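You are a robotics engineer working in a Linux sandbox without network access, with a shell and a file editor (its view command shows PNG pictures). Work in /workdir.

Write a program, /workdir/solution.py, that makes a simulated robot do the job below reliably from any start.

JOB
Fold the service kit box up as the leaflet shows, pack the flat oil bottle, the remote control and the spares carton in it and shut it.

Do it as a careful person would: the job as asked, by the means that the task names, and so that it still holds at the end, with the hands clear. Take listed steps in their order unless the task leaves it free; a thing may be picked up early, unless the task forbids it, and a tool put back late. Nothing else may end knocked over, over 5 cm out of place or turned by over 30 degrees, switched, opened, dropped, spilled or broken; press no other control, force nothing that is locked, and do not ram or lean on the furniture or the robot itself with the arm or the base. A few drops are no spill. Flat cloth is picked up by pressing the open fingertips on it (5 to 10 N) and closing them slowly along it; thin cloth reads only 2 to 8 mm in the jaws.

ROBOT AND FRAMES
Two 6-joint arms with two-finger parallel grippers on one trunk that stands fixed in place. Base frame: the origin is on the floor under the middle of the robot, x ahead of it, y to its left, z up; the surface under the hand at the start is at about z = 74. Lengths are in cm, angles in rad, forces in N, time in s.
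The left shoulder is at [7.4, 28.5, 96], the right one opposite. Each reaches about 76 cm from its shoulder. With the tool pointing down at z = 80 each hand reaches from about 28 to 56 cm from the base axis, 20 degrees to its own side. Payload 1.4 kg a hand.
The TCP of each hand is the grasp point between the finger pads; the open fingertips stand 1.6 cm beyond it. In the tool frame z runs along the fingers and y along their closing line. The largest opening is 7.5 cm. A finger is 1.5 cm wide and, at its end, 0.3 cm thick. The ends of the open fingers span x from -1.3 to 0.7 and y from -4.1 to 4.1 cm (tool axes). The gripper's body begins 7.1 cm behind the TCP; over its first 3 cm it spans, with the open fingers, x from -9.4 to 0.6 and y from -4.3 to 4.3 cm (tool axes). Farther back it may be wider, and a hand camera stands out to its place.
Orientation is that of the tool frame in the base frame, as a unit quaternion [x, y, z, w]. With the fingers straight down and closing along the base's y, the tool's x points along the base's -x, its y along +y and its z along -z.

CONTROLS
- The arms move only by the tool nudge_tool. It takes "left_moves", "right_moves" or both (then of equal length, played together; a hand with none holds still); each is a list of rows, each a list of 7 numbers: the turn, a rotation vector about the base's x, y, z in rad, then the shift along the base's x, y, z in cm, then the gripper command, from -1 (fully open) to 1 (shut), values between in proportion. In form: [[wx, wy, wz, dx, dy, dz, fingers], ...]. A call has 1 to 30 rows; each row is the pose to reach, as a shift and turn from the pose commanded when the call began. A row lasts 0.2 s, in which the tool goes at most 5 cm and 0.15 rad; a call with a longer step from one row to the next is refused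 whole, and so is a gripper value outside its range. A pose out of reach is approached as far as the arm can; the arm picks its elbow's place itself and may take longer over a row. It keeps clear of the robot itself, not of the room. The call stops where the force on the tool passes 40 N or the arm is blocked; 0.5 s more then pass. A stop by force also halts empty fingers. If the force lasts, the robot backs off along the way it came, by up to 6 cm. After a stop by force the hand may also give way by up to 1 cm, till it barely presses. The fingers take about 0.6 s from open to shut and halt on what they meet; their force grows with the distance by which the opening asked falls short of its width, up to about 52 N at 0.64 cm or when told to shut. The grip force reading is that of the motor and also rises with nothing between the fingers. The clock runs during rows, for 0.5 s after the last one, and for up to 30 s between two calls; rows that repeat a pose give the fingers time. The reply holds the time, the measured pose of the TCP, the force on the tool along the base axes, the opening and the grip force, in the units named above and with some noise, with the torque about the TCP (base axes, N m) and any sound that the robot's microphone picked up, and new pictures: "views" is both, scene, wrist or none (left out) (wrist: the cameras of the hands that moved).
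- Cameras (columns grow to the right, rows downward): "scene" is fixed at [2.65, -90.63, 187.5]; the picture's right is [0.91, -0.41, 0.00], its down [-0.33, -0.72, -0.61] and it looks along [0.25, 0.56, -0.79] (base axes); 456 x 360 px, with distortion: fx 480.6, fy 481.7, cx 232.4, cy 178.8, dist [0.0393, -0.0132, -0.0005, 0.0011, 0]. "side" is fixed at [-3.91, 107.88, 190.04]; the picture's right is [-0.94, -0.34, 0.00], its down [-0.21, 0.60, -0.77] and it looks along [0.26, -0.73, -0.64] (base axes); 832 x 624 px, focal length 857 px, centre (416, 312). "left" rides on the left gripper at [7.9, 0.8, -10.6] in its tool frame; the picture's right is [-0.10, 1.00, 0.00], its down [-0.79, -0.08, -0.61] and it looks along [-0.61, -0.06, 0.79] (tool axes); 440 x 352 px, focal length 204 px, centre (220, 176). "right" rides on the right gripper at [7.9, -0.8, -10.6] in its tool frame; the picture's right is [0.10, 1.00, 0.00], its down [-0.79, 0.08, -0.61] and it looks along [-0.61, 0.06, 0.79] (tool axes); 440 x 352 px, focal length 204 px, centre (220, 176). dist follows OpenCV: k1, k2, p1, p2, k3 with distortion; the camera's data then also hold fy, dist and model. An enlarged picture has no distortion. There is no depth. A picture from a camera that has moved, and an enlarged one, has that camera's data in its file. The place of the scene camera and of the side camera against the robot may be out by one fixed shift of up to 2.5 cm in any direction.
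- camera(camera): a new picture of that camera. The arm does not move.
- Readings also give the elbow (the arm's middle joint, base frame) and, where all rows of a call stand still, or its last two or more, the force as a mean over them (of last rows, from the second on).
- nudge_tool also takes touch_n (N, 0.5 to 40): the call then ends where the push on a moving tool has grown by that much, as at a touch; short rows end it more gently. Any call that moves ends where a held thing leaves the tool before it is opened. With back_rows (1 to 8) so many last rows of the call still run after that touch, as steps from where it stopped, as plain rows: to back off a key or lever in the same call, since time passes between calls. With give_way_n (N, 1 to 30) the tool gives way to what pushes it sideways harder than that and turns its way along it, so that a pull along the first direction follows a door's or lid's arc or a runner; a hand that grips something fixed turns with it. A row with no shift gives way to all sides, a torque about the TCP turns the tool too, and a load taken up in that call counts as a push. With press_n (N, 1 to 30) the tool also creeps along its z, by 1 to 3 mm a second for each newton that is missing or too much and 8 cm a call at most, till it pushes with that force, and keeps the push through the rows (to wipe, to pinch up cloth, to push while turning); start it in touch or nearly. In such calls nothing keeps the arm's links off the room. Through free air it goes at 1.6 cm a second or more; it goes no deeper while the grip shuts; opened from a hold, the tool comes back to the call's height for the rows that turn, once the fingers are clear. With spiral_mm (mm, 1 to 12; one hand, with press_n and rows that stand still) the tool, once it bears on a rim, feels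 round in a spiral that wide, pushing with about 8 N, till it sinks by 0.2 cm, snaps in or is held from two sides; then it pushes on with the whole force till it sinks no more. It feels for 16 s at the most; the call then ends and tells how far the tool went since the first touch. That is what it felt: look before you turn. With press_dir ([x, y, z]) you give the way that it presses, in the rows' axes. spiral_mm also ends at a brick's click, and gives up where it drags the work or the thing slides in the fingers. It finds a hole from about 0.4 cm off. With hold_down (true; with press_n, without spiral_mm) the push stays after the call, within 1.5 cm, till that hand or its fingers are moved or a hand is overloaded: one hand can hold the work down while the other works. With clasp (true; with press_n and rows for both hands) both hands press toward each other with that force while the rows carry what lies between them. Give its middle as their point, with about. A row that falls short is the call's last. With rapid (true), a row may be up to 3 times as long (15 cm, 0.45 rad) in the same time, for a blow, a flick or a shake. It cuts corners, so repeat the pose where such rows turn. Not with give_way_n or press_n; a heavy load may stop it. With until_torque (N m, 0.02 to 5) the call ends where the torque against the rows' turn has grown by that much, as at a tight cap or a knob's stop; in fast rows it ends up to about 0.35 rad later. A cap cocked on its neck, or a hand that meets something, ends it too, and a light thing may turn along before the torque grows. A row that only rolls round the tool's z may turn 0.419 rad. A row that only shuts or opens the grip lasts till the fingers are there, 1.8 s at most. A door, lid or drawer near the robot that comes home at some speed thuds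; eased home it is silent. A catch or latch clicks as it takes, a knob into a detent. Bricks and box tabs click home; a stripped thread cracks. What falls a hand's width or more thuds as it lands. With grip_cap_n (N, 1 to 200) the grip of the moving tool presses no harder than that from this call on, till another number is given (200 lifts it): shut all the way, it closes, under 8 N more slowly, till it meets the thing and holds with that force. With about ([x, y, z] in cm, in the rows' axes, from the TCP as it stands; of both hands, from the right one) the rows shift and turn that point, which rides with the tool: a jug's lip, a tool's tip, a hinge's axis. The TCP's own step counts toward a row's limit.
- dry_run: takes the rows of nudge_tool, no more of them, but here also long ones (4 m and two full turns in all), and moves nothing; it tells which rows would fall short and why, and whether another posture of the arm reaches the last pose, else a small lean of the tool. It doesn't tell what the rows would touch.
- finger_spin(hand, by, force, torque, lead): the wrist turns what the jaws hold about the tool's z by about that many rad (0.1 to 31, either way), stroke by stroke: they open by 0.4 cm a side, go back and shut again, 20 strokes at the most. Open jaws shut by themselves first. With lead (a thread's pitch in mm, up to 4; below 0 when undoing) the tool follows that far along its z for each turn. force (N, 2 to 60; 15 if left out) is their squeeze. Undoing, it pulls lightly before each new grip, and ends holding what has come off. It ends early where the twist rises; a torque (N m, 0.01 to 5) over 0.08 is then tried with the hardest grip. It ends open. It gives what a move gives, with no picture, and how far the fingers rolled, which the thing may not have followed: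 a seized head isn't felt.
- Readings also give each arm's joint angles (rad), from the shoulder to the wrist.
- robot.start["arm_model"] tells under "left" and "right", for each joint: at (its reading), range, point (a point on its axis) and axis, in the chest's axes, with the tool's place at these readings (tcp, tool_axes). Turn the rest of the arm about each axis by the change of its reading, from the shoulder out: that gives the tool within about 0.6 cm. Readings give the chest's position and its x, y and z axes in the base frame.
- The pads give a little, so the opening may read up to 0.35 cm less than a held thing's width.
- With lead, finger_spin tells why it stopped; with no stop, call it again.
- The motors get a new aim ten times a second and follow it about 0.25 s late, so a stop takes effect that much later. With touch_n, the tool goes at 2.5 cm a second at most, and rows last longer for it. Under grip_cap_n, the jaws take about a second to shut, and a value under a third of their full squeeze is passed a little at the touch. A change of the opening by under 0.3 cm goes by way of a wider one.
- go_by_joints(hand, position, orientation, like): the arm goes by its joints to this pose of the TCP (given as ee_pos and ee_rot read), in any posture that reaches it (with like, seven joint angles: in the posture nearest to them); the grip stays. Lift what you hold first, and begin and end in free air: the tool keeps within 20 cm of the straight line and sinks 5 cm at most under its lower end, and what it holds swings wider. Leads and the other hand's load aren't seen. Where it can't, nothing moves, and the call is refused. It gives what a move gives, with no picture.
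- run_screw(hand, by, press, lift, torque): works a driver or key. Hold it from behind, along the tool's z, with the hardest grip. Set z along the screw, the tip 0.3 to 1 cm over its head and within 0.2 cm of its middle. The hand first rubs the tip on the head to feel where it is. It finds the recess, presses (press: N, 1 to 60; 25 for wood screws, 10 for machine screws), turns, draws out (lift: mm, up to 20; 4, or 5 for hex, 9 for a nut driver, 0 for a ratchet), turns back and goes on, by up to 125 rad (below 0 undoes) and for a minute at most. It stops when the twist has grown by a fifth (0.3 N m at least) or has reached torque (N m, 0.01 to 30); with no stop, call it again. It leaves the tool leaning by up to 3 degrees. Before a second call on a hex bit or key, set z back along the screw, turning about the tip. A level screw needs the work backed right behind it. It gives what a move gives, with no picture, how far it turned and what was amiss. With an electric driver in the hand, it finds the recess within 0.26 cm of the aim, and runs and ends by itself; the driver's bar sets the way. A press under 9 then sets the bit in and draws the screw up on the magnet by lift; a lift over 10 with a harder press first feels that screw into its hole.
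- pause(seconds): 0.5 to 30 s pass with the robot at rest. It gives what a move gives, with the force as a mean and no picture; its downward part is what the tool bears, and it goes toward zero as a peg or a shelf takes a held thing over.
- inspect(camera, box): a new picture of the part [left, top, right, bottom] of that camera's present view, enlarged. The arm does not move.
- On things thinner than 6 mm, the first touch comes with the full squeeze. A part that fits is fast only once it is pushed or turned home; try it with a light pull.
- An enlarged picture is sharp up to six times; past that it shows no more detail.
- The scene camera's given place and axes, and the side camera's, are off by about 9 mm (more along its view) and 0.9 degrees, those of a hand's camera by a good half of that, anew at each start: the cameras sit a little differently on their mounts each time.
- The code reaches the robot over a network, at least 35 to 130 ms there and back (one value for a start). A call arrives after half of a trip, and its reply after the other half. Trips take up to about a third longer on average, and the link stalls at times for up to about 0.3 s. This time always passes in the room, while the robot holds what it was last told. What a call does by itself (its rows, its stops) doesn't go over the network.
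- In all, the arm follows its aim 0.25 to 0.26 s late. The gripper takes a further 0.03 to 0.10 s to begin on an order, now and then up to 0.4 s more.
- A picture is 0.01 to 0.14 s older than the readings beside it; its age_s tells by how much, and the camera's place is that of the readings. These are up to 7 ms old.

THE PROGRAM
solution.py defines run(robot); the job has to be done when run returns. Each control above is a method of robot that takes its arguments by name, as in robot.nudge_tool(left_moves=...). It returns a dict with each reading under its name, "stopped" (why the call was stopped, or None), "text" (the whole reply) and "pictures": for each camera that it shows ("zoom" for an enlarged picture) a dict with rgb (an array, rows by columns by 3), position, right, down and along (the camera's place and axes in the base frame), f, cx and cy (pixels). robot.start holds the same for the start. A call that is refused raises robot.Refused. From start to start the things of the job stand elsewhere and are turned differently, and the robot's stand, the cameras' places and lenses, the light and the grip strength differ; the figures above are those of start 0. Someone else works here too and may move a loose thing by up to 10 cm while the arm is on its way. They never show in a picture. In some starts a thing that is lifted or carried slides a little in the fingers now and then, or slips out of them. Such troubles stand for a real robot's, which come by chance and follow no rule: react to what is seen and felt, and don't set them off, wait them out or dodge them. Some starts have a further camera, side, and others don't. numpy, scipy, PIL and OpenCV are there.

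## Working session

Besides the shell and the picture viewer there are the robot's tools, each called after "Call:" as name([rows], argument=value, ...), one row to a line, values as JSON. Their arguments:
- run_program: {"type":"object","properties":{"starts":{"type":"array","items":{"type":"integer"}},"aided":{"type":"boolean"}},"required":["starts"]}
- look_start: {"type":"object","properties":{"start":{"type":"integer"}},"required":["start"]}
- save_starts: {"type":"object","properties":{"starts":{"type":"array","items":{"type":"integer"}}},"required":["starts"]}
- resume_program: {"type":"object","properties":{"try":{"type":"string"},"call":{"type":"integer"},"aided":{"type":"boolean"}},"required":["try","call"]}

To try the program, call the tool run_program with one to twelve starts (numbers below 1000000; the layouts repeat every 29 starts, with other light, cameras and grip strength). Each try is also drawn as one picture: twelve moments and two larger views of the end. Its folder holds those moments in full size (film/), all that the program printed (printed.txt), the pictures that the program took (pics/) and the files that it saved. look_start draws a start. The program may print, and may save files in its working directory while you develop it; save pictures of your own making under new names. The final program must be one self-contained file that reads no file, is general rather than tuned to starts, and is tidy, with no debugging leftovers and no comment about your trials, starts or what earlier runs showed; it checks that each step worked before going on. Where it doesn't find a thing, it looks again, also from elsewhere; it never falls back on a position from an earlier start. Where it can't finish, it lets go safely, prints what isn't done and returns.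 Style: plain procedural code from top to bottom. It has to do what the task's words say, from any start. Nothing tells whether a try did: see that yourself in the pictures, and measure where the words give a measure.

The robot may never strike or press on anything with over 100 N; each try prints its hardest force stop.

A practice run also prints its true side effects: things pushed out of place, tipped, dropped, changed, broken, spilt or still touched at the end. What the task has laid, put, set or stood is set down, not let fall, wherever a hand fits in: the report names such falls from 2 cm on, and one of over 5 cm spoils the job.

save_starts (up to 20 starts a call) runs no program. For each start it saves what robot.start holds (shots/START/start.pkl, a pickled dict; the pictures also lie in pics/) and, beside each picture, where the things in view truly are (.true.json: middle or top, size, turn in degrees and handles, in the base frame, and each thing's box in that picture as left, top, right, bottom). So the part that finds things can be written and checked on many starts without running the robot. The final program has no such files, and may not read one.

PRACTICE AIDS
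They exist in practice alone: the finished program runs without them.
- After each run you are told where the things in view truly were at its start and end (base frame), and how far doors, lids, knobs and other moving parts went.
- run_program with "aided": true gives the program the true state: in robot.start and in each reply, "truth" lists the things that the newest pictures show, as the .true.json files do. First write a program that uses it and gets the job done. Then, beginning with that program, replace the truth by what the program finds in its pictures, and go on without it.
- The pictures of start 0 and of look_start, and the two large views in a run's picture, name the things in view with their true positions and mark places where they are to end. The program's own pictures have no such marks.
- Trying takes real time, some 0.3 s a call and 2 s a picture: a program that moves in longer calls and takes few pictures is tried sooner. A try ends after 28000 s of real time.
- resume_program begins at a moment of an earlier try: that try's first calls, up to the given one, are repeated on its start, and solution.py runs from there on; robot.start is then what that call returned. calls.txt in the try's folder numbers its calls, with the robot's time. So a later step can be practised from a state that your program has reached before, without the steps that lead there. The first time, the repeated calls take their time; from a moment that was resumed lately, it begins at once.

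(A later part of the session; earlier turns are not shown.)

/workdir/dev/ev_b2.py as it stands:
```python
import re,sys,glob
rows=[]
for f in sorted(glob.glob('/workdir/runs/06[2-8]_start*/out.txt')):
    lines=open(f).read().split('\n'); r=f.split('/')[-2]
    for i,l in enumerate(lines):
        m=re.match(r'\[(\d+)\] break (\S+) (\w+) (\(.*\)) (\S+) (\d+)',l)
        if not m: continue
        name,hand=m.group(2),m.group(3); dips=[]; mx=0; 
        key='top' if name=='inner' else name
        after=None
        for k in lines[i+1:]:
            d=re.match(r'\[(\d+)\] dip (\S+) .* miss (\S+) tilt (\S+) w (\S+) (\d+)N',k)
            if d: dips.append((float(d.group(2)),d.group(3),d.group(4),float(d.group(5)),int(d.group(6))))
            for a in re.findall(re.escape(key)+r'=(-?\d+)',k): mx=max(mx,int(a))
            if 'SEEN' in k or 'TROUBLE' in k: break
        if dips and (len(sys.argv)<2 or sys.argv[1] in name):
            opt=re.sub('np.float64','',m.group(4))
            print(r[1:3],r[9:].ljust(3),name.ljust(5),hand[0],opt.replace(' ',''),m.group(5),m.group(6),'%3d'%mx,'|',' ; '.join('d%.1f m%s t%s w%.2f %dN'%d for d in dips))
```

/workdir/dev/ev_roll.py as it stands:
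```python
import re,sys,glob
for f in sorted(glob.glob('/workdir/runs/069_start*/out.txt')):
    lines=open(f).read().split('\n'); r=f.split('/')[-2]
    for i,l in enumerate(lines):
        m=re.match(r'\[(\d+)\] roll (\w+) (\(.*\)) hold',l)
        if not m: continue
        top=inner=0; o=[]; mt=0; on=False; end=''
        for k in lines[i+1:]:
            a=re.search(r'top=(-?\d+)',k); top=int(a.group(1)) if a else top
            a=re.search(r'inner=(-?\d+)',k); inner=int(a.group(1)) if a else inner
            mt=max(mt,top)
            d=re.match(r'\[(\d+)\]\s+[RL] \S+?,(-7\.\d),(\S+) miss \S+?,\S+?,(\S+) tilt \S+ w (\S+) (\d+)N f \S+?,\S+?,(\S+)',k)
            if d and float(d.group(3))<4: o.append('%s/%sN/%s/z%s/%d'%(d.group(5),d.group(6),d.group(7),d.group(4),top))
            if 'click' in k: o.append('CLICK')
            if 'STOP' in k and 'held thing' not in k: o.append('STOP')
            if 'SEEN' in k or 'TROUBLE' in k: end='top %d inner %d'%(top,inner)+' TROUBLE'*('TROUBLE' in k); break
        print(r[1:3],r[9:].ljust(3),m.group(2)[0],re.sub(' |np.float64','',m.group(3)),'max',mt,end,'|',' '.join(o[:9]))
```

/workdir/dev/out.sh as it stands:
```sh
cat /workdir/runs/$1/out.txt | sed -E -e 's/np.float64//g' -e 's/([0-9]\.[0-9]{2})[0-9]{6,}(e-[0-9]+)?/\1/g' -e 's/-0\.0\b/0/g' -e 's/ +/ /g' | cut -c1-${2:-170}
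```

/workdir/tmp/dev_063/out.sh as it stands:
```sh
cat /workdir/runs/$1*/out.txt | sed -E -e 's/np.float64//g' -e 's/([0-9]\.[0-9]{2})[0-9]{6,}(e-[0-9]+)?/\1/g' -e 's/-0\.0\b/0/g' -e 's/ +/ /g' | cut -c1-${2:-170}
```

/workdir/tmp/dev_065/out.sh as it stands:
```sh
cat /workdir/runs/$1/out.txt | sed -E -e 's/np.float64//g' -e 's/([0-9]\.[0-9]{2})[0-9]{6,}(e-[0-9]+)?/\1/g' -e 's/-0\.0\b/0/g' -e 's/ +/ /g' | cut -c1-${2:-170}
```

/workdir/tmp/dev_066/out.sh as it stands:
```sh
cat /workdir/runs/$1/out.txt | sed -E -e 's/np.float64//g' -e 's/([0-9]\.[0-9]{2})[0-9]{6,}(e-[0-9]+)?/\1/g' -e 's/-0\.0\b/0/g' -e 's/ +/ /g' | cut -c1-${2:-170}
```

```bash
cd /workdir && grep -h "STOP " runs/069_*/out.txt | grep -v "held thing" | cut -c1-120; sed -i 's/06\[0-8\]/069/' dev/ev_roll.py; python3 dev/ev_roll.py | cut -c1-220
```

```text
[182] STOP stopped in row 4 (left hand): the force on the tool passed its limit at 40 N (the readings are from after the
[277] STOP stopped in row 2 (right hand): the force on the tool passed its limit at 40 N (the readings are from after th
[52] STOP stopped in row 12 (left hand): the force on the tool passed its limit at 40 N (the readings are from after the
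[53] STOP stopped in row 12 (right hand): the force on the tool passed its limit at 40 N (the readings are from after th
[414] STOP stopped in row 3 (right hand): the force on the tool passed its limit at 40 N (the readings are from after th
[404] STOP stopped in row 2 (right hand): the force on the tool passed its limit at 40 N (the readings are from after th
[489] STOP stopped in row 12 (left hand): the force on the tool passed its limit at 40 N (the readings are from after th
[506] STOP stopped in row 3 (left hand): the force on the tool passed its limit at 40 N (the readings are from after the
[127] STOP stopped in row 3 (right hand): the force on the tool passed its limit at 40 N (the readings are from after th
[331] STOP stopped in row 2 (right hand): the force on the tool passed its limit at 40 N (the readings are from after th
[477] STOP stopped in row 2 (right hand): the force on the tool passed its limit at 40 N (the readings are from after th
[537] STOP stopped in row 2 (right hand): the force on the tool passed its limit at 40 N (the readings are from after th
69 107 r (1.5,-0.3,-1) max 98 top 80 inner 99 | 0.99/23N/-3/z0.2/67 1.44/10N/-3/z0.2/70 1.06/9N/-3/z0.0/76 CLICK 1.06/9N/-10/z0.1/80
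69 114 r (0,-0.0,-1) max 98 top 80 inner 99 | 1.03/23N/-3/z-0.0/68 1.56/14N/-3/z-0.2/70 1.06/18N/-3/z-0.1/70 1.06/18N/-10/z-0.1/70 1.06/19N/-16/z-0.2/76 CLICK 1.1/20N/-22/z-0.5/80 STOP
69 117 l (0,-0.0,1) max 98 top 80 inner 99 | 0.99/34N/-3/z0.0/68 1.36/6N/-3/z-0.2/69 1.03/16N/-3/z-0.1/70 1.05/16N/-10/z-0.2/70 1.05/17N/-16/z-0.3/75 CLICK 1.06/16N/-22/z-0.5/80
69 118 r (0,-0.0,-1) max 98 top 98 inner 34 TROUBLE | 
69 118 r (0,-0.0,-1) max 66 top 0 inner 73 | 4.39/54N/-3/z-0.3/17 4.69/0N/-3/z-0.4/18 4.28/1N/-3/z-0.5/18 4.28/0N/-10/z-1.1/18 4.28/0N/-16/z-1.2/18 4.28/0N/-22/z-1.2/18 4.28/0N/-22/z-1.2/18 3.98/53N/-3/z-1.0/9 4.28/1N/-3
69 118 r (0,-0.0,-1) max 22 top 21 inner 28 | 0.75/7N/-3/z0.5/9 1.12/4N/-3/z0.4/14 0.78/8N/-3/z0.5/10 0.78/9N/-10/z0.5/10 0.78/9N/-16/z0.5/10 0.78/9N/-22/z0.5/10 0.78/9N/-22/z0.5/10 0.71/4N/-3/z0.7/8 1.05/2N/-3/z0.4/13
69 118 r (0,-0.0,-1) max 24 top 21 inner 26 | 0.71/2N/-3/z0.5/8 1.02/1N/-3/z0.5/10 0.65/4N/-3/z0.6/7 0.68/5N/-10/z0.6/7 0.68/5N/-16/z0.5/7 0.68/6N/-22/z0.5/7 0.68/6N/-22/z0.5/7 0.71/4N/-3/z0.7/8 1.05/1N/-3/z0.4/13
69 118 r (1.5,-0.15,-1) max 25 top 21 inner 30 | 0.71/4N/-3/z1.1/9 1.09/4N/-3/z0.9/11 0.75/11N/-3/z1.0/11 0.75/11N/-10/z1.0/11 0.75/10N/-16/z1.0/11 0.75/11N/-22/z1.0/11 0.75/11N/-22/z1.0/11 0.82/10N/-3/z1.1/14 1.19/4N/-3
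69 118 r (0,-0.15,-1) max 35 top 35 inner 39 TROUBLE | 
69 120 r (1.5,-0.0,-1) max 98 top 81 inner 98 | 1.0/34N/-3/z0.2/68 1.29/3N/-3/z0.2/70 1.04/13N/-3/z0.1/71 1.04/14N/-10/z0.2/78 CLICK 1.04/14N/-16/z0.1/80 STOP
69 126 r (0,-0.0,-1) max 98 top 79 inner 100 | 1.01/30N/-3/z0.1/70 1.31/1N/-3/z-0.2/70 1.08/14N/-3/z-0.2/69 1.08/15N/-10/z-0.1/70 1.08/15N/-16/z-0.3/77 CLICK 1.1/16N/-22/z-0.5/80
69 128 r (0,-0.0,-1) max 98 top 80 inner 100 | 1.04/31N/-3/z0.3/69 1.48/8N/-3/z0.2/69 1.08/20N/-3/z0.1/69 1.08/20N/-10/z0.2/69 1.08/20N/-16/z0.2/73 CLICK 1.08/20N/-22/z0.1/80 STOP
69 131 r (1.5,-0.0,-1) max 98 top 79 inner 100 | 1.05/22N/-3/z0.1/71 1.36/1N/-3/z-0.1/70 1.12/10N/-3/z-0.1/70 CLICK 1.12/11N/-10/z-0.2/79
69 137 r (0,-0.0,-1) max 98 top 80 inner 100 | 1.01/31N/-3/z0.2/68 1.34/2N/-3/z0.3/70 1.09/11N/-3/z0.2/72 1.09/12N/-10/z0.1/79 CLICK 1.09/13N/-16/z-0.2/79 STOP
69 140 r (0,-0.0,-1) max 98 top 79 inner 100 | 1.01/32N/-3/z0.2/68 1.3/10N/-3/z0.0/69 1.08/13N/-3/z-0.0/70 1.08/12N/-10/z0.1/73 CLICK 1.1/14N/-16/z-0.2/79
69 142 r (1.5,-0.0,-1) max 98 top 80 inner 99 | 1.01/28N/-3/z0.4/72 1.32/1N/-3/z0.2/79 CLICK 1.13/14N/-3/z0.1/80
69 94  r (0,-0.0,-1) max 98 top 98 inner 16 TROUBLE | 
69 94  r (0,-0.0,-1) max 57 top 23 inner 49 | 4.53/58N/-3/z1.3/6 4.84/0N/-3/z-0.2/26 4.46/0N/-3/z-0.3/26 4.46/0N/-10/z-1.2/28 4.43/0N/-16/z-1.1/28 4.43/0N/-22/z-1.2/28 4.43/0N/-22/z-1.2/28 3.77/57N/-3/z-0.9/14 4.11/2N/-3
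69 94  r (0,-0.0,-1) max 70 top 35 inner 67 | 1.04/35N/-3/z-0.2/69 1.25/3N/-3/z-0.0/67 1.07/10N/-3/z-0.1/69 1.07/10N/-10/z-0.0/69 1.09/11N/-16/z-0.5/70 1.1/12N/-22/z-1.3/70 1.1/11N/-22/z-1.3/70 1.04/29N/-3/z-0.4/68 1.2/3
69 94  r (0,-0.0,-1) max 69 top 35 inner 68 | 1.04/32N/-3/z-0.4/69 1.22/3N/-3/z-0.2/68 1.04/9N/-3/z0.1/67 1.06/9N/-10/z0.1/67 1.09/10N/-16/z-0.6/67 1.09/11N/-22/z-1.3/68 1.09/11N/-22/z-1.3/68 0.97/28N/-3/z-0.6/65 1.29/2N
69 94  r (0,-0.3,-1) max 70 top 35 inner 69 | 1.0/32N/-3/z-0.5/64 1.33/2N/-3/z-0.5/64 1.06/11N/-3/z-0.5/65 1.06/11N/-10/z-0.6/65 1.06/11N/-16/z-0.6/65 1.06/11N/-22/z-0.6/66 1.06/11N/-22/z-0.6/66 1.0/33N/-3/z-0.5/69 1.35/
69 94  r (0,-0.3,-1) max 20 top 3 inner 90 | 3.87/50N/-3/z-0.4/5 4.39/20N/-3/z-0.3/14 4.26/34N/-3/z-0.3/8 4.24/32N/-10/z-0.4/8 4.19/30N/-16/z-0.4/8 4.17/28N/-22/z-0.5/8 4.16/28N/-22/z-0.5/8 4.11/57N/-3/z-0.5/4 4.49/5N/-3
```

```bash
cd /workdir && sh dev/out.sh 069_start142 150 | awk '/break wing/{c++} c>=1' | grep -v " miss " | head -36; sh dev/out.sh 069_start142 150 | grep -E "place|break side|dip"; echo; sh dev/out.sh 069_start140 170 | grep -B5 "TROUBLE" | head -40
```

```text
[390] break wing+ left (25, 0, 1) 15 21
[410] SEEN t=1000 [0.73 0.77] [42.55 -9.67 0.01] err [-0.04 -0.15 -0. ] wing+=0/1
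[410] break wing+ left (23, 0, 1) 17.5 21
[416] TROUBLE the left hand cannot reach [53.3 13.4 73.9]
[423] SEEN t=1024 [0.74 0.74] [42.65 -9.63 0. ] err [-0.04 -0.11 0. ] wing+=0/0
[423] drag right ('side-', 0, 0, 0.0, 1)
[435] SEEN t=1050 [0.73 0.73] [ 42.66 -11.77 -0.01] err [-0.07 -0.14 -0. ] 
[435] break wing+ left (25, -0.05, 1) 15 21
[441] TROUBLE the left hand cannot reach [53.9 13.2 74. ]
[448] SEEN t=1074 [0.73 0.76] [ 42.89 -11.7 -0.02] err [-0.05 -0.17 0. ] wing+=0/1
[448] drag right ('side-', 0, 0, 0.0, 1)
[457] SEEN t=1097 [0.77 0.74] [42.62 -7.16 0.06] err [-0.02 -0.04 0. ] 
[457] break wing+ left (21, 0.05, 1) 17.5 21
[463] TROUBLE the left hand cannot reach [52.5 14.4 73.9]
[470] fly left [ 0.26 0.14 -1.48]
[471] SEEN t=1121 [0.75] [42.11 -7.1 0.06] err [-0.44 0.02 -0. ] wing+=0/-2
[471] drag left ('side-', 0, 0, 0.0, -1)
[483] SEEN t=1149 [0.73 0.73] [42.65 -9.31 -0.08] err [ 0.06 -0.09 0. ] 
[483] TROUBLE no hand can reach the work
[489] SEEN t=1158 [0.73 0.74] [42.67 -9.31 -0.09] err [ 0.08 -0.09 -0. ] wing+=0/0
[489] drag right ('side-', 0, 0, 0.0, 1)
[498] SEEN t=1181 [0.74 0.74] [ 42.57 -12.09 0. ] err [-0.05 -0.06 0. ] 
[498] break wing+ left (25, -0.05, 1) 15 21
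[504] TROUBLE the left hand cannot reach [53.6 12.9 73.9]
[511] SEEN t=1205 [0.75 0.74] [ 42.63 -12.15 0. ] err [ 0.01 -0.12 0. ] wing+=0/1
[511] drag right ('side-', 0, 0, 0.0, 1)
[521] SEEN t=1228 [0.76 0.74] [42.73 -7.12 0.06] err [-0.02 -0. 0. ] 
[521] break wing+ left (21, 0.05, 1) 17.5 21
[527] TROUBLE the left hand cannot reach [52.4 14.5 73.8]
[535] SEEN t=1252 [0.74 0.72] [42.73 -7.21 0.06] err [-0.02 -0.08 0. ] wing+=0/1 ear-=90/80 WRONG ear-
[535] drag left ('side-', 0, 0, 0.0, -1)
[547] SEEN t=1281 [0.73 0.75] [42.8 -9.31 -0.08] err [ 0.1 -0.18 -0. ] ear-=90/80 WRONG ear-
[547] TROUBLE no hand can reach the work
[553] SEEN t=1290 [0.72 0.73] [42.74 -9.25 -0.08] err [ 0.04 -0.12 -0. ] wing+=0/0 ear-=90/80 WRONG ear-
[553] drag right ('side-', 0, 0, 0.0, 1)
[563] SEEN t=1313 [0.75 0.74] [ 42.45 -12.19 0. ] err [-0.07 -0.17 -0. ] 
[20] place [42. -9. 0.] edge 35.0 far 71.5
[69] break side- right (0, 0, 1) 20 21
[77] dip -3.3 R -9.0,0.0,0.3 miss 0.2,0.2,0.0 tilt 4,-0 w 6.41 15N f 5,-0,-20 F -7,0,21 
[123] break side+ right (-5, 0.05, -1) 15 21
[131] dip -2.9 R 9.0,-5.0,0.3 miss 0.2,0.3,-0.1 tilt -2,3 w 5.64 10N f -4,0,-15 F 3,0,13 box [41.2, -8.0, 74.1] 1.0 t0
[137] break side+ right (-5, 0.05, -1) 15 21
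[145] dip -3.5 R 9.0,-5.0,0.3 miss 0.4,0.3,-0.1 tilt -2,3 w 5.4 8N f -4,0,-15 F 3,1,14 box [40.9, -8.0, 74.2] 1.0 t0
[317] dip -3.1 R -2.0,-12.3,0.3 miss 0.0,-0.2,0 tilt 3,2 w 6.6 10N f -0,5,-20 F 1,-4,22 box [42.9, -7.7, 74.2] 2.0 t0
[398] dip -2.9 L 7.7,25.0,0.2 miss 1.0,-0.1,0.4 tilt -1,0 w 4.8 1N f -4,0,-15 F -2,1,14 box [41.4, -8.4, 74.2] 1.0 t0
[404] dip -3.5 L 7.7,25.0,0.2 miss 0.8,0.4,0.4 tilt -1,2 w 4.82 0N f -4,0,-15 F -0,1,17 box [41.6, -8.3, 74.2] 1.0 t0

[168] drag left ('side-', 0, 0, 0.0, -1)
[173] L -8.7,-0.1,2.2 miss -0.1,0,0.0 tilt 0,-0 w 0.24 30N f 0,0,0 F -2,2,0 side-=89 box [36.7, -9.8, 74.3] -1.0 t1
[177] SEEN t=465 [0.7 0.67] [38.74 -8.97 0. ] err [-0.33 -0.09 -0. ] 
[177] ear ear+ right (-0.15, 1.8, 0.25) hold (5.16, 0.0, 6.0, 0.04, -0.04)
[182] fly right [ 1.61 0.06 -0.04]
[183] TROUBLE the right hand did not get through
[193] SEEN t=505 [0.67 0.69] [38.79 -9.03 0. ] err [-0.28 -0.15 -0. ] ear+=-15/-15
[193] ear ear+ right (-0.15, 1.8, 0.25) hold (5.14, 0, 6.0, 0.04, -0.04)
[198] fly right [ 1.69 0.12 -0.01]
[199] TROUBLE the right hand did not get through
[209] SEEN t=546 [0.7 0.68] [38.75 -9.02 0. ] err [-0.32 -0.14 -0. ] ear+=-15/-15
[209] ear ear+ right (-0.15, 1.8, 0.25) hold (5.12, 0, 6.0, 0.04, -0.04)
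[214] fly right [1.53 0.14 0.01]
[215] TROUBLE the right hand did not get through
--
[551] L 5.0,31.0,1.7 miss 0.3,-1.8,0.8 tilt 0,-15 w 6.5 2N f 0,-9,1 F 1,6,0 flap=75 box [40.1, -10.5, 74.2] -5.0 t0
[552] L 5.0,30.7,2.0 miss 0.3,-1.9,0.5 tilt 1,-15 w 6.5 2N f 0,-8,1 F 0,5,0 flap=84
[553] L 5.0,29.7,2.5 miss 0.3,-1.2,0.1 tilt 1,-14 w 6.5 2N f -0,-6,-1 F -1,4,-2 flap=88
[554] L 5.0,28.7,2.7 miss 0.4,-1.9,0.7 tilt 1,-15 w 6.5 1N f 0,-7,-0 F -2,5,1 flap=116
[555] L 5.0,28.2,2.8 miss 0,-3.9,0.3 tilt -0,-18 w 6.48 0N f -0,-7,-2 F -2,0,1 flap=57
[556] TROUBLE the left hand lost its touch
```

```bash
cd /workdir && sed -i 's/06\[2-8\]/069/' dev/ev_b2.py; python3 dev/ev_b2.py | grep -E "side|wing" | sed -E 's/ m[-0-9.,]+//g; s/\([^)]*\)//' | cut -c4-70 | paste - - ; grep -n "def track" -A48 dev/p2_see.py
```

```text
107 side- r  20 30  42 | d-3.3 t4,-1 w6.24 13N	107 side+ r  20 21   0 | d-2.9 t-2,-3 w6.37 8N
107 side+ r  20 21   0 | d-4.1 t-2,-3 w5.86 8N	107 side+ r  20 21   1 | d-2.2 t-2,-3 w6.30 16N
107 side+ r  20 21   9 | d-3.5 t-2,-2 w6.11 12N	107 wing+ l  20 21   1 | d-3.0 t-2,2 w6.50 10N
107 wing+ l  20 21   9 | d-4.2 t-3,2 w5.86 10N	107 wing- l  20 30  53 | d-3.2 t3,1 w6.24 11N
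114 side- r  20 30  41 | d-3.2 t3,-0 w6.50 9N	114 side+ r  15 21   6 | d-2.9 t-3,0 w5.93 12N
114 wing+ l  15 30   2 | d-3.0 t-2,3 w5.89 8N	114 wing+ l  20 21  36 | d-3.6 t-2,2 w5.81 15N
114 wing- l  20 30   1 | d-3.2 t5,0 w7.07 15N ; d-2.4 t3,-0 w6.92 1	114 wing- l  20 30  21 | d-2.2 t2,0 w6.42 11N
117 side+ l  20 30  17 | d-3.2 t-3,1 w6.55 12N	117 side- l  20 21   0 | d-2.9 t2,-2 w5.88 7N
117 side- l  20 21   2 | d-4.1 t2,-2 w5.61 9N	117 side- l  20 21  30 | d-2.2 t2,-2 w5.87 10N
117 wing+ r  20 30  16 | d-3.2 t-2,-0 w6.19 10N	117 wing- r  20 21   1 | d-3.0 t2,2 w6.03 14N
117 wing- r  20 21  13 | d-4.2 t3,2 w5.87 11N	118 side- r  20 30  18 | d-3.2 t4,0 w6.60 8N
118 side+ r  20 21   0 | d-2.9 t-2,-2 w6.15 11N	118 side+ r  20 21   0 | d-4.1 t-2,-2 w5.75 10N
118 side+ r  20 21  32 | d-2.2 t-2,-3 w6.32 16N	120 side- r  20 21  28 | d-3.3 t3,-0 w6.25 11N
120 side+ r  15 21   8 | d-2.9 t-2,3 w6.10 13N	120 wing+ l  15 21  10 | d-2.9 t-2,-1 w5.92 14N
120 wing- l  20 21  41 | d-3.2 t4,1 w6.36 15N	126 side- r  20 30  42 | d-3.2 t5,-1 w6.33 16N
126 side+ r  20 21   0 | d-2.9 t-2,-2 w6.19 13N	126 side+ r  20 21   0 | d-4.1 t-2,-3 w6.00 9N
126 side+ r  20 21   0 | d-2.2 t-2,-2 w6.35 7N	126 side+ r  20 21   0 | d-3.5 t-2,-2 w6.29 13N
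126 side+ r  20 21   1 | d-4.7 t-2,-3 w5.74 11N	126 side+ r  20 21  32 | d-1.5 t-1,-4 w6.50 10N
126 wing+ l  20 21  11 | d-3.0 t-2,2 w5.81 13N	126 wing- l  20 30  48 | d-3.2 t3,1 w6.44 17N
128 side- r  20 30  41 | d-3.2 t2,1 w5.87 10N	128 side+ r  20 21   0 | d-2.9 t-2,-1 w6.19 15N
128 side+ r  20 21   0 | d-4.1 t-3,-1 w6.19 9N	128 side+ r  20 21   0 | d-2.2 t-2,-2 w6.37 16N
128 side+ r  20 21   0 | d-3.5 t-2,-2 w6.26 15N	128 side+ r  20 21   0 | d-4.7 t-3,-1 w5.80 12N
128 side+ r  20 21   1 | d-1.5 t-2,-2 w6.66 12N	128 side+ r  20 21  32 | d-2.9 t-3,-1 w6.41 16N
128 wing+ l  20 21   1 | d-3.0 t-2,3 w6.16 11N	128 wing+ l  20 21  35 | d-4.2 t-2,2 w5.69 8N
128 wing- l  20 30  23 | d-3.2 t2,0 w6.52 9N	131 side- r  20 30  16 | d-3.3 t3,-0 w6.37 14N
131 side+ r  15 21   0 | d-2.9 t-2,0 w6.40 10N	131 side+ r  17.5 21   8 | d-3.5 t-2,-0 w6.59 15N
131 wing+ l  15 21   5 | d-3.0 t-2,-0 w6.22 10N	131 wing+ l  17.5 21  34 | d-3.6 t-2,3 w6.17 10N
131 wing- l  20 30  48 | d-3.2 t3,0 w6.59 15N	137 side- r  20 30  49 | d-3.3 t4,0 w6.72 14N
137 side+ r  15 21   0 | d-2.9 t-2,0 w6.30 13N	137 side+ r  17.5 21  31 | d-3.5 t-2,1 w6.08 10N
137 wing+ l  15 21   0 | d-3.0 t-2,-0 w6.22 14N	137 wing+ l  17.5 21  13 | d-3.6 t-3,-0 w5.85 14N
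137 wing- l  20 21  44 | d-3.2 t5,0 w6.69 14N	140 side- r  20 30   3 | d-3.2 t3,-0 w6.19 10N
140 side- r  20 30  51 | d-3.9 t5,0 w6.53 11N	140 side+ r  15 21   3 | d-2.9 t-2,0 w6.43 12N
140 side+ r  17.5 21  32 | d-3.5 t-2,-1 w6.22 11N	140 wing+ l  15 21   3 | d-3.0 t-2,-1 w6.12 12N
140 wing+ l  17.5 21  34 | d-3.6 t-2,2 w5.62 13N	140 wing- l  20 30  43 | d-3.2 t4,0 w6.19 10N
142 side- r  20 21  34 | d-3.3 t4,-0 w6.41 15N	142 side+ r  15 21   4 | d-2.9 t-2,3 w5.64 10N
142 side+ r  15 21  29 | d-3.5 t-2,3 w5.40 8N	142 wing+ l  15 21   0 | d-2.9 t-1,0 w4.80 1N ; d-3.5 t-1,2 w4.82 0
94  side- r  20 30  45 | d-3.2 t4,1 w6.45 16N	94  side+ r  20 21   0 | d-2.9 t-2,-2 w6.49 15N
94  side+ r  20 21   0 | d-4.1 t-2,-2 w5.95 15N	94  side+ r  20 21  31 | d-2.2 t-2,-1 w6.29 16N
229:def track(views, name):
230-    """Bring the box's place and its creases' angles up to date; name is the panel that was last worked on.
231-    Returns for each view the share of the outline that is where it should be."""
232-    worked, outcomes = OUTCOMES[name]
233-    if name in ('side+', 'side-') and angle('ear' + name[-1]) < 30:
234-        worked = [name, 'ear' + name[-1], 'rear' + name[-1]]
235-        outcomes = [(a, ear, ear) for a in range(0, 101, 5) for ear in (0, -14, -30) if a > 50 or not ear]
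236-    now = vec(*map(angle, worked))
237-    doubt = {n: vec(DEG * (5 if angle(n) > 3 or 'ear' in n and angle('side' + n[-1]) > 30 else 0.3)) for n in CREASES}
238-    doubt['box'] = vec(0.6, 0.6, 0.03)
239-
240-    def score(angles):
241-        est = with_angles(dict(zip(worked, angles)))
242-        return cover(views, est) + 4 * sum(match_edges(view, est, view['play'], 2)[1].sum() for view in views)
243-
244-    for size, reaches in ((3, (9, 6, 4, 3)), (0.75, (6, 4, 3, 2))):
245-        box = climb(lambda box: cover(views, {**S['est'], 'box': box}), S['est']['box'], size * vec(1, 1, 0.05), 3)[1]
246-        S['est'] = {**S['est'], 'box': box}
247-        adjust(views, {'box': doubt['box']}, reaches, 2 * PLAY)
248-        if worked:
249-            first = max([now] + [vec(*outcome) for outcome in outcomes], key=score)
250-            steps = vec(*[4 if n in ('top', 'lid') else 8 for n in worked])
251-            now = climb(lambda angles: score(angles) - 3 * (((angles - first) / steps) ** 2).sum(), first, steps, 1)[1]
252-            expect(dict(zip(worked, now)))
253-    return adjust(views, {**doubt, **{n: vec(DEG * (2 if n == 'top' else 6)) for n in worked}}, (4, 3, 2.5, 2), 2 * PLAY)
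254-
255-
256-def from_above(view, image, height=0.0):
257-    """A picture laid out over the map of the bench, at a height above it; 0 where nothing is seen."""
258-    cells = np.stack(np.meshgrid(MAP_X, MAP_Y, S['est']['table'] + height, indexing='ij'), -1)[:, :, 0]
259-    return sample(np.float32(image * view['clear']), project(view, camera_pose(view, S['est']), cells))
260-
261-
262-def peak(values):
263-    i, j = np.unravel_index(values.argmax(), values.shape)
264-    return vec(MAP_X[i], MAP_Y[j])
265-
266-
267-def find_blank(views):
268-    """The flat blank's place: the largest patch of card, turned the way in which the outline fits it best."""
269-    card = sum(from_above(view, ramp(view['warm'], 0.22, 0.36)) for view in views)
270-    middle, start, found = peak(cv2.GaussianBlur(card, (0, 0), 14)), S['est'], []
271-    place = lambda x: {**start, 'box': np.r_[x[:2] - 6 * turn(Z, x[2])[:2, 1], x[2]]}
272-    for half in (0, np.pi):
273-        score = lambda x: cover(views, place(x))
274-        x = max((np.r_[middle, half + a] for a in np.arange(-1.5, 1.6, 0.25)), key=score)
275-        S['est'] = place(climb(score, x, vec(4, 4, 0.12), 2)[1])
276-        agree = adjust([dict(view) for view in views], {'box': vec(2, 2, 0.05), 'left': ARM_DOUBT, 'right': ARM_DOUBT},
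277-                       (20, 15, 11, 8, 5, 3, 2), PLAY)
```

```bash
cd /workdir && grep -n "^OUTCOMES" -A12 dev/p2_see.py; grep -n "bring(\|push(\|stopped" dev/p5_pack.py; sed -n '/^def tuck_flap/,/^def /p' dev/p5_pack.py; cat dev/ev_track.py | head -40
```

```text
221:OUTCOMES = {name: ([name], [[a] for a in range(0, 111, 5)]) for name in CREASES}
222:OUTCOMES['front'] = (['front', 'top', 'inner'], [(0, 0, 0), (0, 10, 0), (0, 20, 0), (20, 10, 0), (32, 12, 3), (42, 12, 5), (52, 33, 70),
223-                                                 (50, 33, 25), (55, 45, 40), (75, 60, 50), (90, 79, 100)])
224:OUTCOMES['lid'] = (['back', 'lid', 'flap'], [(*pair, flap) for flap in (45, 65, 87) for pair in
225-                                             ((0, 0), (12, 0), (24, 0), (40, 0), (50, 20), (52, 42), (65, 60), (80, 75), (89, 92))])
226:OUTCOMES[None] = ([], [])
227-
228-
229-def track(views, name):
230-    """Bring the box's place and its creases' angles up to date; name is the panel that was last worked on.
231-    Returns for each view the share of the outline that is where it should be."""
232-    worked, outcomes = OUTCOMES[name]
233-    if name in ('side+', 'side-') and angle('ear' + name[-1]) < 30:
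234-        worked = [name, 'ear' + name[-1], 'rear' + name[-1]]
235-        outcomes = [(a, ear, ear) for a in range(0, 101, 5) for ear in (0, -14, -30) if a > 50 or not ear]
236-    now = vec(*map(angle, worked))
237-    doubt = {n: vec(DEG * (5 if angle(n) > 3 or 'ear' in n and angle('side' + n[-1]) > 30 else 0.3)) for n in CREASES}
238-    doubt['box'] = vec(0.6, 0.6, 0.03)
177:    bring()
291:    push(front, [pose(front, *option, 25, *step) for step in
295:    push(front, [press(front, *option, *step) for step in ((20, 173, 2), (10, 176, 2), (-2, 178, 2), (-8, 180, 2), (-8, 180, 2))], most=14)
305:    bring()
def tuck_flap(rear):
    """The front hand takes the lid over, with one fingertip on the flap and the other on the lid itself.
    It presses the flap in and leads it down behind the front wall, while the rear hand stands behind the box."""
    front, rests, now, width = OTHER[rear], angle('flap'), 90 + angle('lid'), 3.6

    def pose(hand, place, lean, finger, tilt, a, b, push=(0, 0), off=0.0):
        R, frames = askew(box_dir(1, 0), box_dir(0, -1), tilt * DEG, lean, finger), panel_frames(with_angles(lid_angles(a, b)))
        across, (axes, origin) = -finger * width * R[:, 1], frames['flap']
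        low = min((across @ -frames['lid'][0][:, 2] - CARD / 2) / np.sin(b * DEG), 2.4)
        tip = origin + axes @ vec(place, 28.27 + low, -CARD / 2 - off)
        return aim(tip + 0.5 * abs(lean) * Z, R, width, finger, box_dir(0, *push))

    def press(hand, place, lean, finger, tilt, a, force):
        R = askew(box_dir(1, 0), box_dir(0, -1), tilt * DEG, lean, finger)
        axes, origin = panel_frames(with_angles(lid_angles(a)))['lid']
        return aim(origin + axes @ vec(place, 25.2, -CARD / 2) + 0.5 * abs(lean) * Z, R, width, -finger, -force * Z)

    busy = arm_balls(rear, S['goal'][rear])
    options = ranked(front, lambda hand, *o: [pose(hand, *o, now, rests), pose(hand, *o[:3], 25, 165, 112, (5, -3)), press(hand, *o[:3], -8, 180, 10)],
                     ((-3, 0, 3), np.arange(-0.45, 0.46, 0.15), (1, -1), (25, 35, 45)),
                     lambda hand, place, lean, finger, tilt: 0.01 * abs(place) + 0.4 * lean ** 2 + 0.003 * tilt)
    option = next((f[1] for f in options if gap(arm_balls(front, f[2][0]), busy) > 1.5), None)
    if option is None:
        raise OutOfReach('the flap cannot be reached')
    say('tuck', option)
    start = pose(front, *option, now, rests, off=2)
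    move(**{front: [{**start, 'p': start['p'] + box_dir(0, -7, 1)}, {'p': start['p'] + box_dir(0, -2, 1)}]}, views=V); trace(front)
    move(step=1, **{front: [pose(front, *option, now, rests, off=1), pose(front, *option, now + 3, rests + 8, (2, -3))]}, views=V); trace(front)
    back_off(rear, 5)
    away, option = stand_behind(rear), option[:3]
    push(front, [pose(front, *option, 25, *step) for step in
                 ((150, 72, (3, -3)), (153, 90, (4, -3)), (156, 104, (5, -3)), (160, 112, (5, -3)), (164, 113, (5, -3)),
                  (168, 112, (5, -3)), (171, 106, (4, -3)))], most=14)
    peek()
    push(front, [press(front, *option, *step) for step in ((20, 173, 2), (10, 176, 2), (-2, 178, 2), (-8, 180, 2), (-8, 180, 2))], most=14)
    call('pause', seconds=10)
    peek()
    move(**{rear: away}, views=V); trace(rear)
    move(step=0.7, **{front: [{'f': np.zeros(3)}, above(front, S['goal'][front], 0.7)]}, views=V); trace(front)
    move(step=0.7, **{front: above(front, S['goal'][front], 6)}, views=V); trace(front)
    expect({'back': 90, 'lid': 90, 'flap': 90})


def shut_lid():
exec(open('/workdir/dev/vs.py').read())
import time
def cases(runs):
    for r in runs:
        last=None
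        for l in notes(r,'track'):
            if len([v for v in l[2]['views'] if v[1]!='scene'])<2: continue
            restore(l,r)
            if S['T']['box']['tilt']>10 or (r,l[0]) in(('056_start7',420),('057_start7',420)): continue
            e=truth_est(); key=np.r_[e['box']*(1,1,20),[e[n][0]/DEG/4 for n in CREASES]]
            if last is not None and np.abs(key-last).max()<1: continue
            last=key; yield r,l
def evaluate(runs,show=True):
    out=[]
    for r,l in cases(runs):
        vs=case(r,l); e=truth_est(); name=l[2]['name']; a=_track(vs,name)
        d=S['est']['box']-e['box']; da={n:angle(n)-e[n][0]/DEG for n in CREASES}
        out.append((r,l[0],name,d,da,{n:e[n][0]/DEG for n in CREASES},a))
        bad={n:(round(e[n][0]/DEG),round(angle(n))) for n in CREASES if abs(da[n])>(6 if 'side' in n or 'wing' in n else 9)}
        if show and (bad or np.abs(d*(1,1,20)).max()>.6): print(r,l[0],name,a,d,bad)
    D=np.array([o[3] for o in out]); print(len(out),'box rms',np.sqrt((D**2).mean(0))*(1,1,57),'min agree',np.sort([min(o[6]) for o in out])[:5])
    for g in ('side','ear','rear','wing','flap','front','top','inner','back','lid'):
        t=''
        for lo,hi in ((-9,3),(3,35),(35,200)):
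            x=np.array([o[4][n] for o in out for n in CREASES if n.strip('+-')==g and lo<o[5][n]<=hi and (lo>0 or o[2]==n)])
            if len(x): t+='  (%d..) n%d %.1f±%.1f'%(lo,len(x),np.median(x),x.std())
        print(g,t)
    return out
RUNS=['059_start%d'%k for k in(4,9,11,13,19,21,22,24)]+['056_start7','057_start7','058_start7']
if __name__=='__main__':
    exec(os.environ.get('X',''))
    evaluate(sys.argv[1:] or RUNS)
```

```bash
cd /workdir; cat dev/p1_arm.py; cat dev/ed.py
```

```text
"""Fold the service kit box, pack it and shut it."""
import itertools
import re

import cv2
import numpy as np
from scipy.ndimage import map_coordinates, median_filter, minimum_filter
from scipy.spatial.distance import cdist
from scipy.spatial.transform import Rotation

HANDS = ('left', 'right')
OTHER = {'left': 'right', 'right': 'left'}
X, Y, Z = np.eye(3)
DEG = np.pi / 180

# Everything the program has learnt so far in this run.
S = {}


class Trouble(Exception):
    """A step that could not be finished."""


class OutOfReach(Trouble):
    """A step for which no posture of the arms was found."""


class GivenUp(Exception):
    """A step that has failed too often."""


# ---------------------------------------------------------------- geometry

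def vec(*v):
    return np.array(v, float)


def unit(v):
    return np.asarray(v, float) / np.linalg.norm(v)


def turn(axis, angle=1.0):
    """Rotation matrix of the rotation vector axis * angle."""
    return cv2.Rodrigues(np.asarray(axis, float) * angle)[0]


def rotvec(R):
    return Rotation.from_matrix(R).as_rotvec()


def cross(a, b):
    """Cross product of two vectors, or of two lists of them."""
    return a[..., [1, 2, 0]] * b[..., [2, 0, 1]] - a[..., [2, 0, 1]] * b[..., [1, 2, 0]]


def tool_axes(along, closing):
    """Tool orientation from the way the fingers point and their closing line."""
    z = unit(along)
    y = unit(closing - z * np.dot(closing, z))
    return np.column_stack([cross(y, z), y, z])


# ---------------------------------------------------------------- the arms

SHOULDER = {'left': vec(6, 30, 96), 'right': vec(6, -30, 96)}
UPPER, FORE, CRANK, WRIST = 26.4, 25.22, 0.2402, 7.4
HAND = vec(4.45, 0, 16.63)
LOW = vec(-2.58, -1.53, 0.04, -1.53, 0.04, -2.05)
HIGH = vec(2.58, 2.05, 3.05, 1.53, 3.10, 2.05)
FRICTION = vec(4, 13, 9, 6, 6, 6) / 1000     # rad by which a joint trails its command
BACKLASH = 0.0022                            # rad by which a link trails its motor
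SAG = vec(0, 0.5, 2, 3, 2, 0) / 1000           # rad per N m between motor and link
STIFF = vec(80, 80, 80, 10, 10, 10)          # N m per rad
TIP = 1.6
OPEN = 7.5


def chain(hand, q):
    """TCP, tool axes, and a point and the axis of each joint."""
    R1 = turn(Z, q[0])
    p2 = SHOULDER[hand] + 2 * R1[:, 0]
    lean = lambda a: R1[:, 0] * np.sin(a) + Z * np.cos(a)
    p3 = p2 + UPPER * lean(q[1])
    p4 = p3 + FORE * lean(q[1] + q[2] - CRANK)
    R4 = R1 @ turn(Y, q[1] + q[2] + q[3])
    p5 = p4 + WRIST * R4[:, 2]
    R = R4 @ turn(X, q[4] - np.pi / 2) @ turn(Z, q[5])
    return (p5 + R @ HAND, R, np.array([SHOULDER[hand], p2, p3, p4, p5, p5]),
            np.array([Z, R1[:, 1], R1[:, 1], R1[:, 1], R4[:, 0], R[:, 2]]))


def solve_arm(hand, p, R):
    """Joint angles for a tool pose, and the room left to the limits (below 0: out of reach)."""
    w = p - R @ HAND - SHOULDER[hand]
    q1 = np.arctan2(w[1], w[0])
    L = turn(Z, -q1) @ R
    pitch = np.arctan2(L[0, 2], L[2, 2]) % (2 * np.pi)
    M = turn(Y, -pitch) @ L
    r, z = np.hypot(w[0], w[1]) - 2 - WRIST * np.sin(pitch), w[2] - WRIST * np.cos(pitch)
    c = (r * r + z * z - UPPER ** 2 - FORE ** 2) / (2 * UPPER * FORE)
    bend = np.arccos(np.clip(c, -1, 1))
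    q2 = np.arctan2(r, z) - np.arctan2(FORE * np.sin(bend), UPPER + FORE * np.cos(bend))
    q = vec(q1, q2, bend + CRANK, pitch - q2 - bend - CRANK,
            np.arctan2(-M[1, 2], M[2, 2]) + np.pi / 2, np.arctan2(-M[0, 1], M[0, 0]))
    return q, min((q - LOW).min(), (HIGH - q).min(), 2 * (0.98 - c))


def read_joints(hand, reply):
    """The six joint readings, both arms in the right arm's senses of turn."""
    q = np.array(reply[hand + '_joint angles'], float)[[0, 1, 3, 4, 5, 6]]
    return q if hand == 'right' else q * vec(-1, 1, 1, 1, -1, -1) + vec(0, 0, 0, 0, np.pi, 0)


def torques(hand, q, goal):
    """Joint torques (N m) of a goal's force, which acts e cm from between the fingertips along their line."""
    p, R, at, axes = chain(hand, q)
    return (cross(p + R @ vec(0, goal['e'], TIP) - at, goal['f']) * axes).sum(1) / 100


def weight_torques(hand, q):
    p, R, at, axes = chain(hand, q)
    links = [(1, (at[1] + at[2]) / 2, 14.4), (2, (at[2] + at[3]) / 2, 9.6), (3, (at[3] + at[4]) / 2, 4.6),
             (4, at[4], 3.9), (5, at[4] + 6.5 * R[:, 2], 6.9)]
    return sum((cross(c - at, -n * Z) * axes).sum(1) * (np.arange(6) <= j) for j, c, n in links) / 100


def link_shift(hand, q, sense, goal):
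    """How far the links stand from their motors' readings, apart from the fixed offsets."""
    return SAG * (weight_torques(hand, q) - torques(hand, q, goal)) - BACKLASH * sense


def link_angles(hand):
    """Present joint readings with sag and backlash, but without the fixed offsets."""
    q = read_joints(hand, S['reply'])
    return q + link_shift(hand, q, S['sense'][hand], S['goal'][hand])


def hand_pose(hand):
    """Best knowledge of where the point between the fingertips is, and of the tool's axes."""
    p, R = chain(hand, link_angles(hand) + S['est'][hand][:6])[:2]
    return p + TIP * R[:, 2], R


def call(name, **args):
    try:
        reply = getattr(S['robot'], name)(**args)
    except S['robot'].Refused as why:
        for hand in HANDS:
            resume_from_readings(hand)
        raise Trouble('the robot refused a move (%s)' % why)
    if 'left_joint angles' in reply:
        S['reply'] = reply
    if re.search('heard:.*click', reply['text']):
        S['clicked'] = True
    return reply


def start_arms(robot):
    S.update(robot=robot, reply=robot.start, cmd={}, goal={}, sense={}, trim={}, want={}, astray={})
    for hand in HANDS:
        S['sense'][hand] = np.zeros(6)
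        S['goal'][hand] = {'f': np.zeros(3), 'w': OPEN, 'e': 0.0}
        resume_from_readings(hand)


def resume_from_readings(hand):
    reply = S['reply']
    S['cmd'][hand] = vec(*reply[hand + '_ee_pos']), Rotation.from_quat(reply[hand + '_ee_rot']).as_matrix()
    S['want'][hand] = read_joints(hand, reply)
    S['trim'][hand], S['astray'][hand] = np.zeros(6), True
    S['goal'][hand] = {**S['goal'][hand], 'f': np.zeros(3)}
    S['goal'][hand]['p'], S['goal'][hand]['R'] = hand_pose(hand)


def motor_angles(hand, goal, sense):
    """Joint readings at which the fingertips are truly at the goal."""
    q, room = solve_arm(hand, goal['p'] - TIP * goal['R'][:, 2], goal['R'])
    q = q - S['est'][hand][:6]
    return q - link_shift(hand, q, sense, goal), room


def blend(a, b, share):
    out = {k: a[k] + share * (b[k] - a[k]) for k in 'pfwe'}
    out['R'] = turn(rotvec(b['R'] @ a['R'].T), share) @ a['R']
    return out


def move(step=2.0, still=1, views=None, **args):
    """Lead one or both hands through goals: dicts of the fingertips' place p, the tool's axes R,
    the opening w and the force f to push with. What a goal leaves out stays as it was."""
    ways = {h: args.pop(h) for h in HANDS if h in args}
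    ways = {h: w if isinstance(w, list) else [w] for h, w in ways.items()}
    goals = {h: [S['goal'][h]] for h in ways}
    for i in range(max(map(len, ways.values()))):
        legs = {h: (goals[h][-1], {**goals[h][-1], **(w[i] if i < len(w) else {})}) for h, w in ways.items()}
        n = max(max(np.linalg.norm(b['p'] - a['p']) / step, np.linalg.norm(rotvec(b['R'] @ a['R'].T)) / 0.11,
                    np.linalg.norm(b['f'] - a['f']) / 4, abs(b['w'] - a['w']) / 2.5) for a, b in legs.values())
        n = max(1, int(np.ceil(n - 1e-6)))
        for h, (a, b) in legs.items():
            goals[h] += [blend(a, b, (k + 1) / n) for k in range(n)]
    rows = {h: [] for h in ways}
    for h in ways:
        sense, before = S['sense'][h], motor_angles(h, goals[h][0], 0)[0]
        for goal in goals[h][1:] + goals[h][-1:] * still:
            q, room = motor_angles(h, goal, 0)
            if room < -0.02:
                raise OutOfReach('the %s hand cannot reach %s' % (h, np.round(goal['p'], 1)))
            sense, before = np.clip(sense + (q - before) / 0.003, -1, 1), q
            q = q + BACKLASH * sense
            aim = q + FRICTION * sense + torques(h, q, goal) / STIFF + S['trim'][h]
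            rows[h].append((goal, sense, q, chain(h, np.clip(aim, LOW + vec(0, 0, 0.3, 0, 0, 0), HIGH))[:2]))
    return play(rows, views, args)


def play(rows, views, args, again=2):
    """Send the rows in calls of 30, with rows put in where a step would be too long.
    A stop lets both hands go slack: a hand that held the card down does so again, and work on the card goes on."""
    last = {h: S['cmd'][h] for h in rows}
    fine = {h: [] for h in rows}
    for row in zip(*rows.values()):
        row = dict(zip(rows, row))
        steps = {h: (r[3][0] - last[h][0], rotvec(r[3][1] @ last[h][1].T)) for h, r in row.items()}
        n = 1 + int(max(max(np.linalg.norm(d) / 4.9, np.linalg.norm(w) / 0.147) for d, w in steps.values()))
        for h, (d, w) in steps.items():
            fine[h] += [row[h][:3] + ((last[h][0] + d * k / n, turn(w, k / n) @ last[h][1]),) for k in range(1, n + 1)]
            last[h] = row[h][3]
    total = len(next(iter(fine.values())))
    for first in range(0, total, 30):
        more = {'views': views} if views and first + 30 >= total else {}
        for h in fine:
            p0, R0 = S['cmd'][h]
            part = fine[h][first:first + 30]
            more[h + '_moves'] = [[*rotvec(R @ R0.T).tolist(), *(p - p0).tolist(),
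                                   float(np.clip(1 - 2 * goal['w'] / OPEN, -1, 1))] for goal, _, _, (p, R) in part]
            S['goal'][h], S['sense'][h], S['want'][h], S['cmd'][h] = part[-1]
        reply = call('nudge_tool', **args, **more)
        if reply['stopped']:
            goals = dict(S['goal'])
            for h in HANDS:
                resume_from_readings(h)
            for h in HANDS:
                if h not in fine and goals[h]['f'].any() and again:
                    move(**{h: goals[h]})
            row = re.search(r'row (\d+)', reply['stopped'])
            row = first + int(row.group(1)) - 1 if row else first
            let_slip = 'held thing' in reply['stopped'] and not S.get('carrying')
            if again > 0 and (let_slip or any(way[row][0]['f'].any() for way in fine.values())):
                return play({h: way[row:] + way[-1:] for h, way in fine.items()}, views, args, again - (0.5 if let_slip else 2))
            break
    return reply


def miss(hand):
    """From the goal to where the fingertips are."""
    return hand_pose(hand)[0] - S['goal'][hand]['p']


def settle(*hands, within=0.12, views=None):
    """In free air: correct the command until the fingertips are at their goal."""
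    for _ in range(3):
        off = [h for h in hands if np.linalg.norm(miss(h)) > within]
        if not off:
            break
        for h in off:
            short = S['want'][h] - read_joints(h, S['reply'])
            sense = np.where(np.abs(short) > 0.002, np.sign(short), S['sense'][h])
            S['trim'][h] = np.clip(S['trim'][h] + 0.7 * short * (sense * S['sense'][h] > 0.5), -0.03, 0.03)
            S['sense'][h] = sense
        move(**{h: {} for h in off})
def sub(f,a,b,n=1):
    s=open('/workdir/dev/'+f).read(); assert s.count(a)>=1,(f,a); assert n!=1 or s.count(a)==1,(f,a,s.count(a)); open('/workdir/dev/'+f,'w').write(s.replace(a,b))
def cut(f,a,b,new=''):
    s=open('/workdir/dev/'+f).read(); i=s.index(a); j=s.index(b,i) if b else len(s); open('/workdir/dev/'+f,'w').write(s[:i]+new+s[j:])
```

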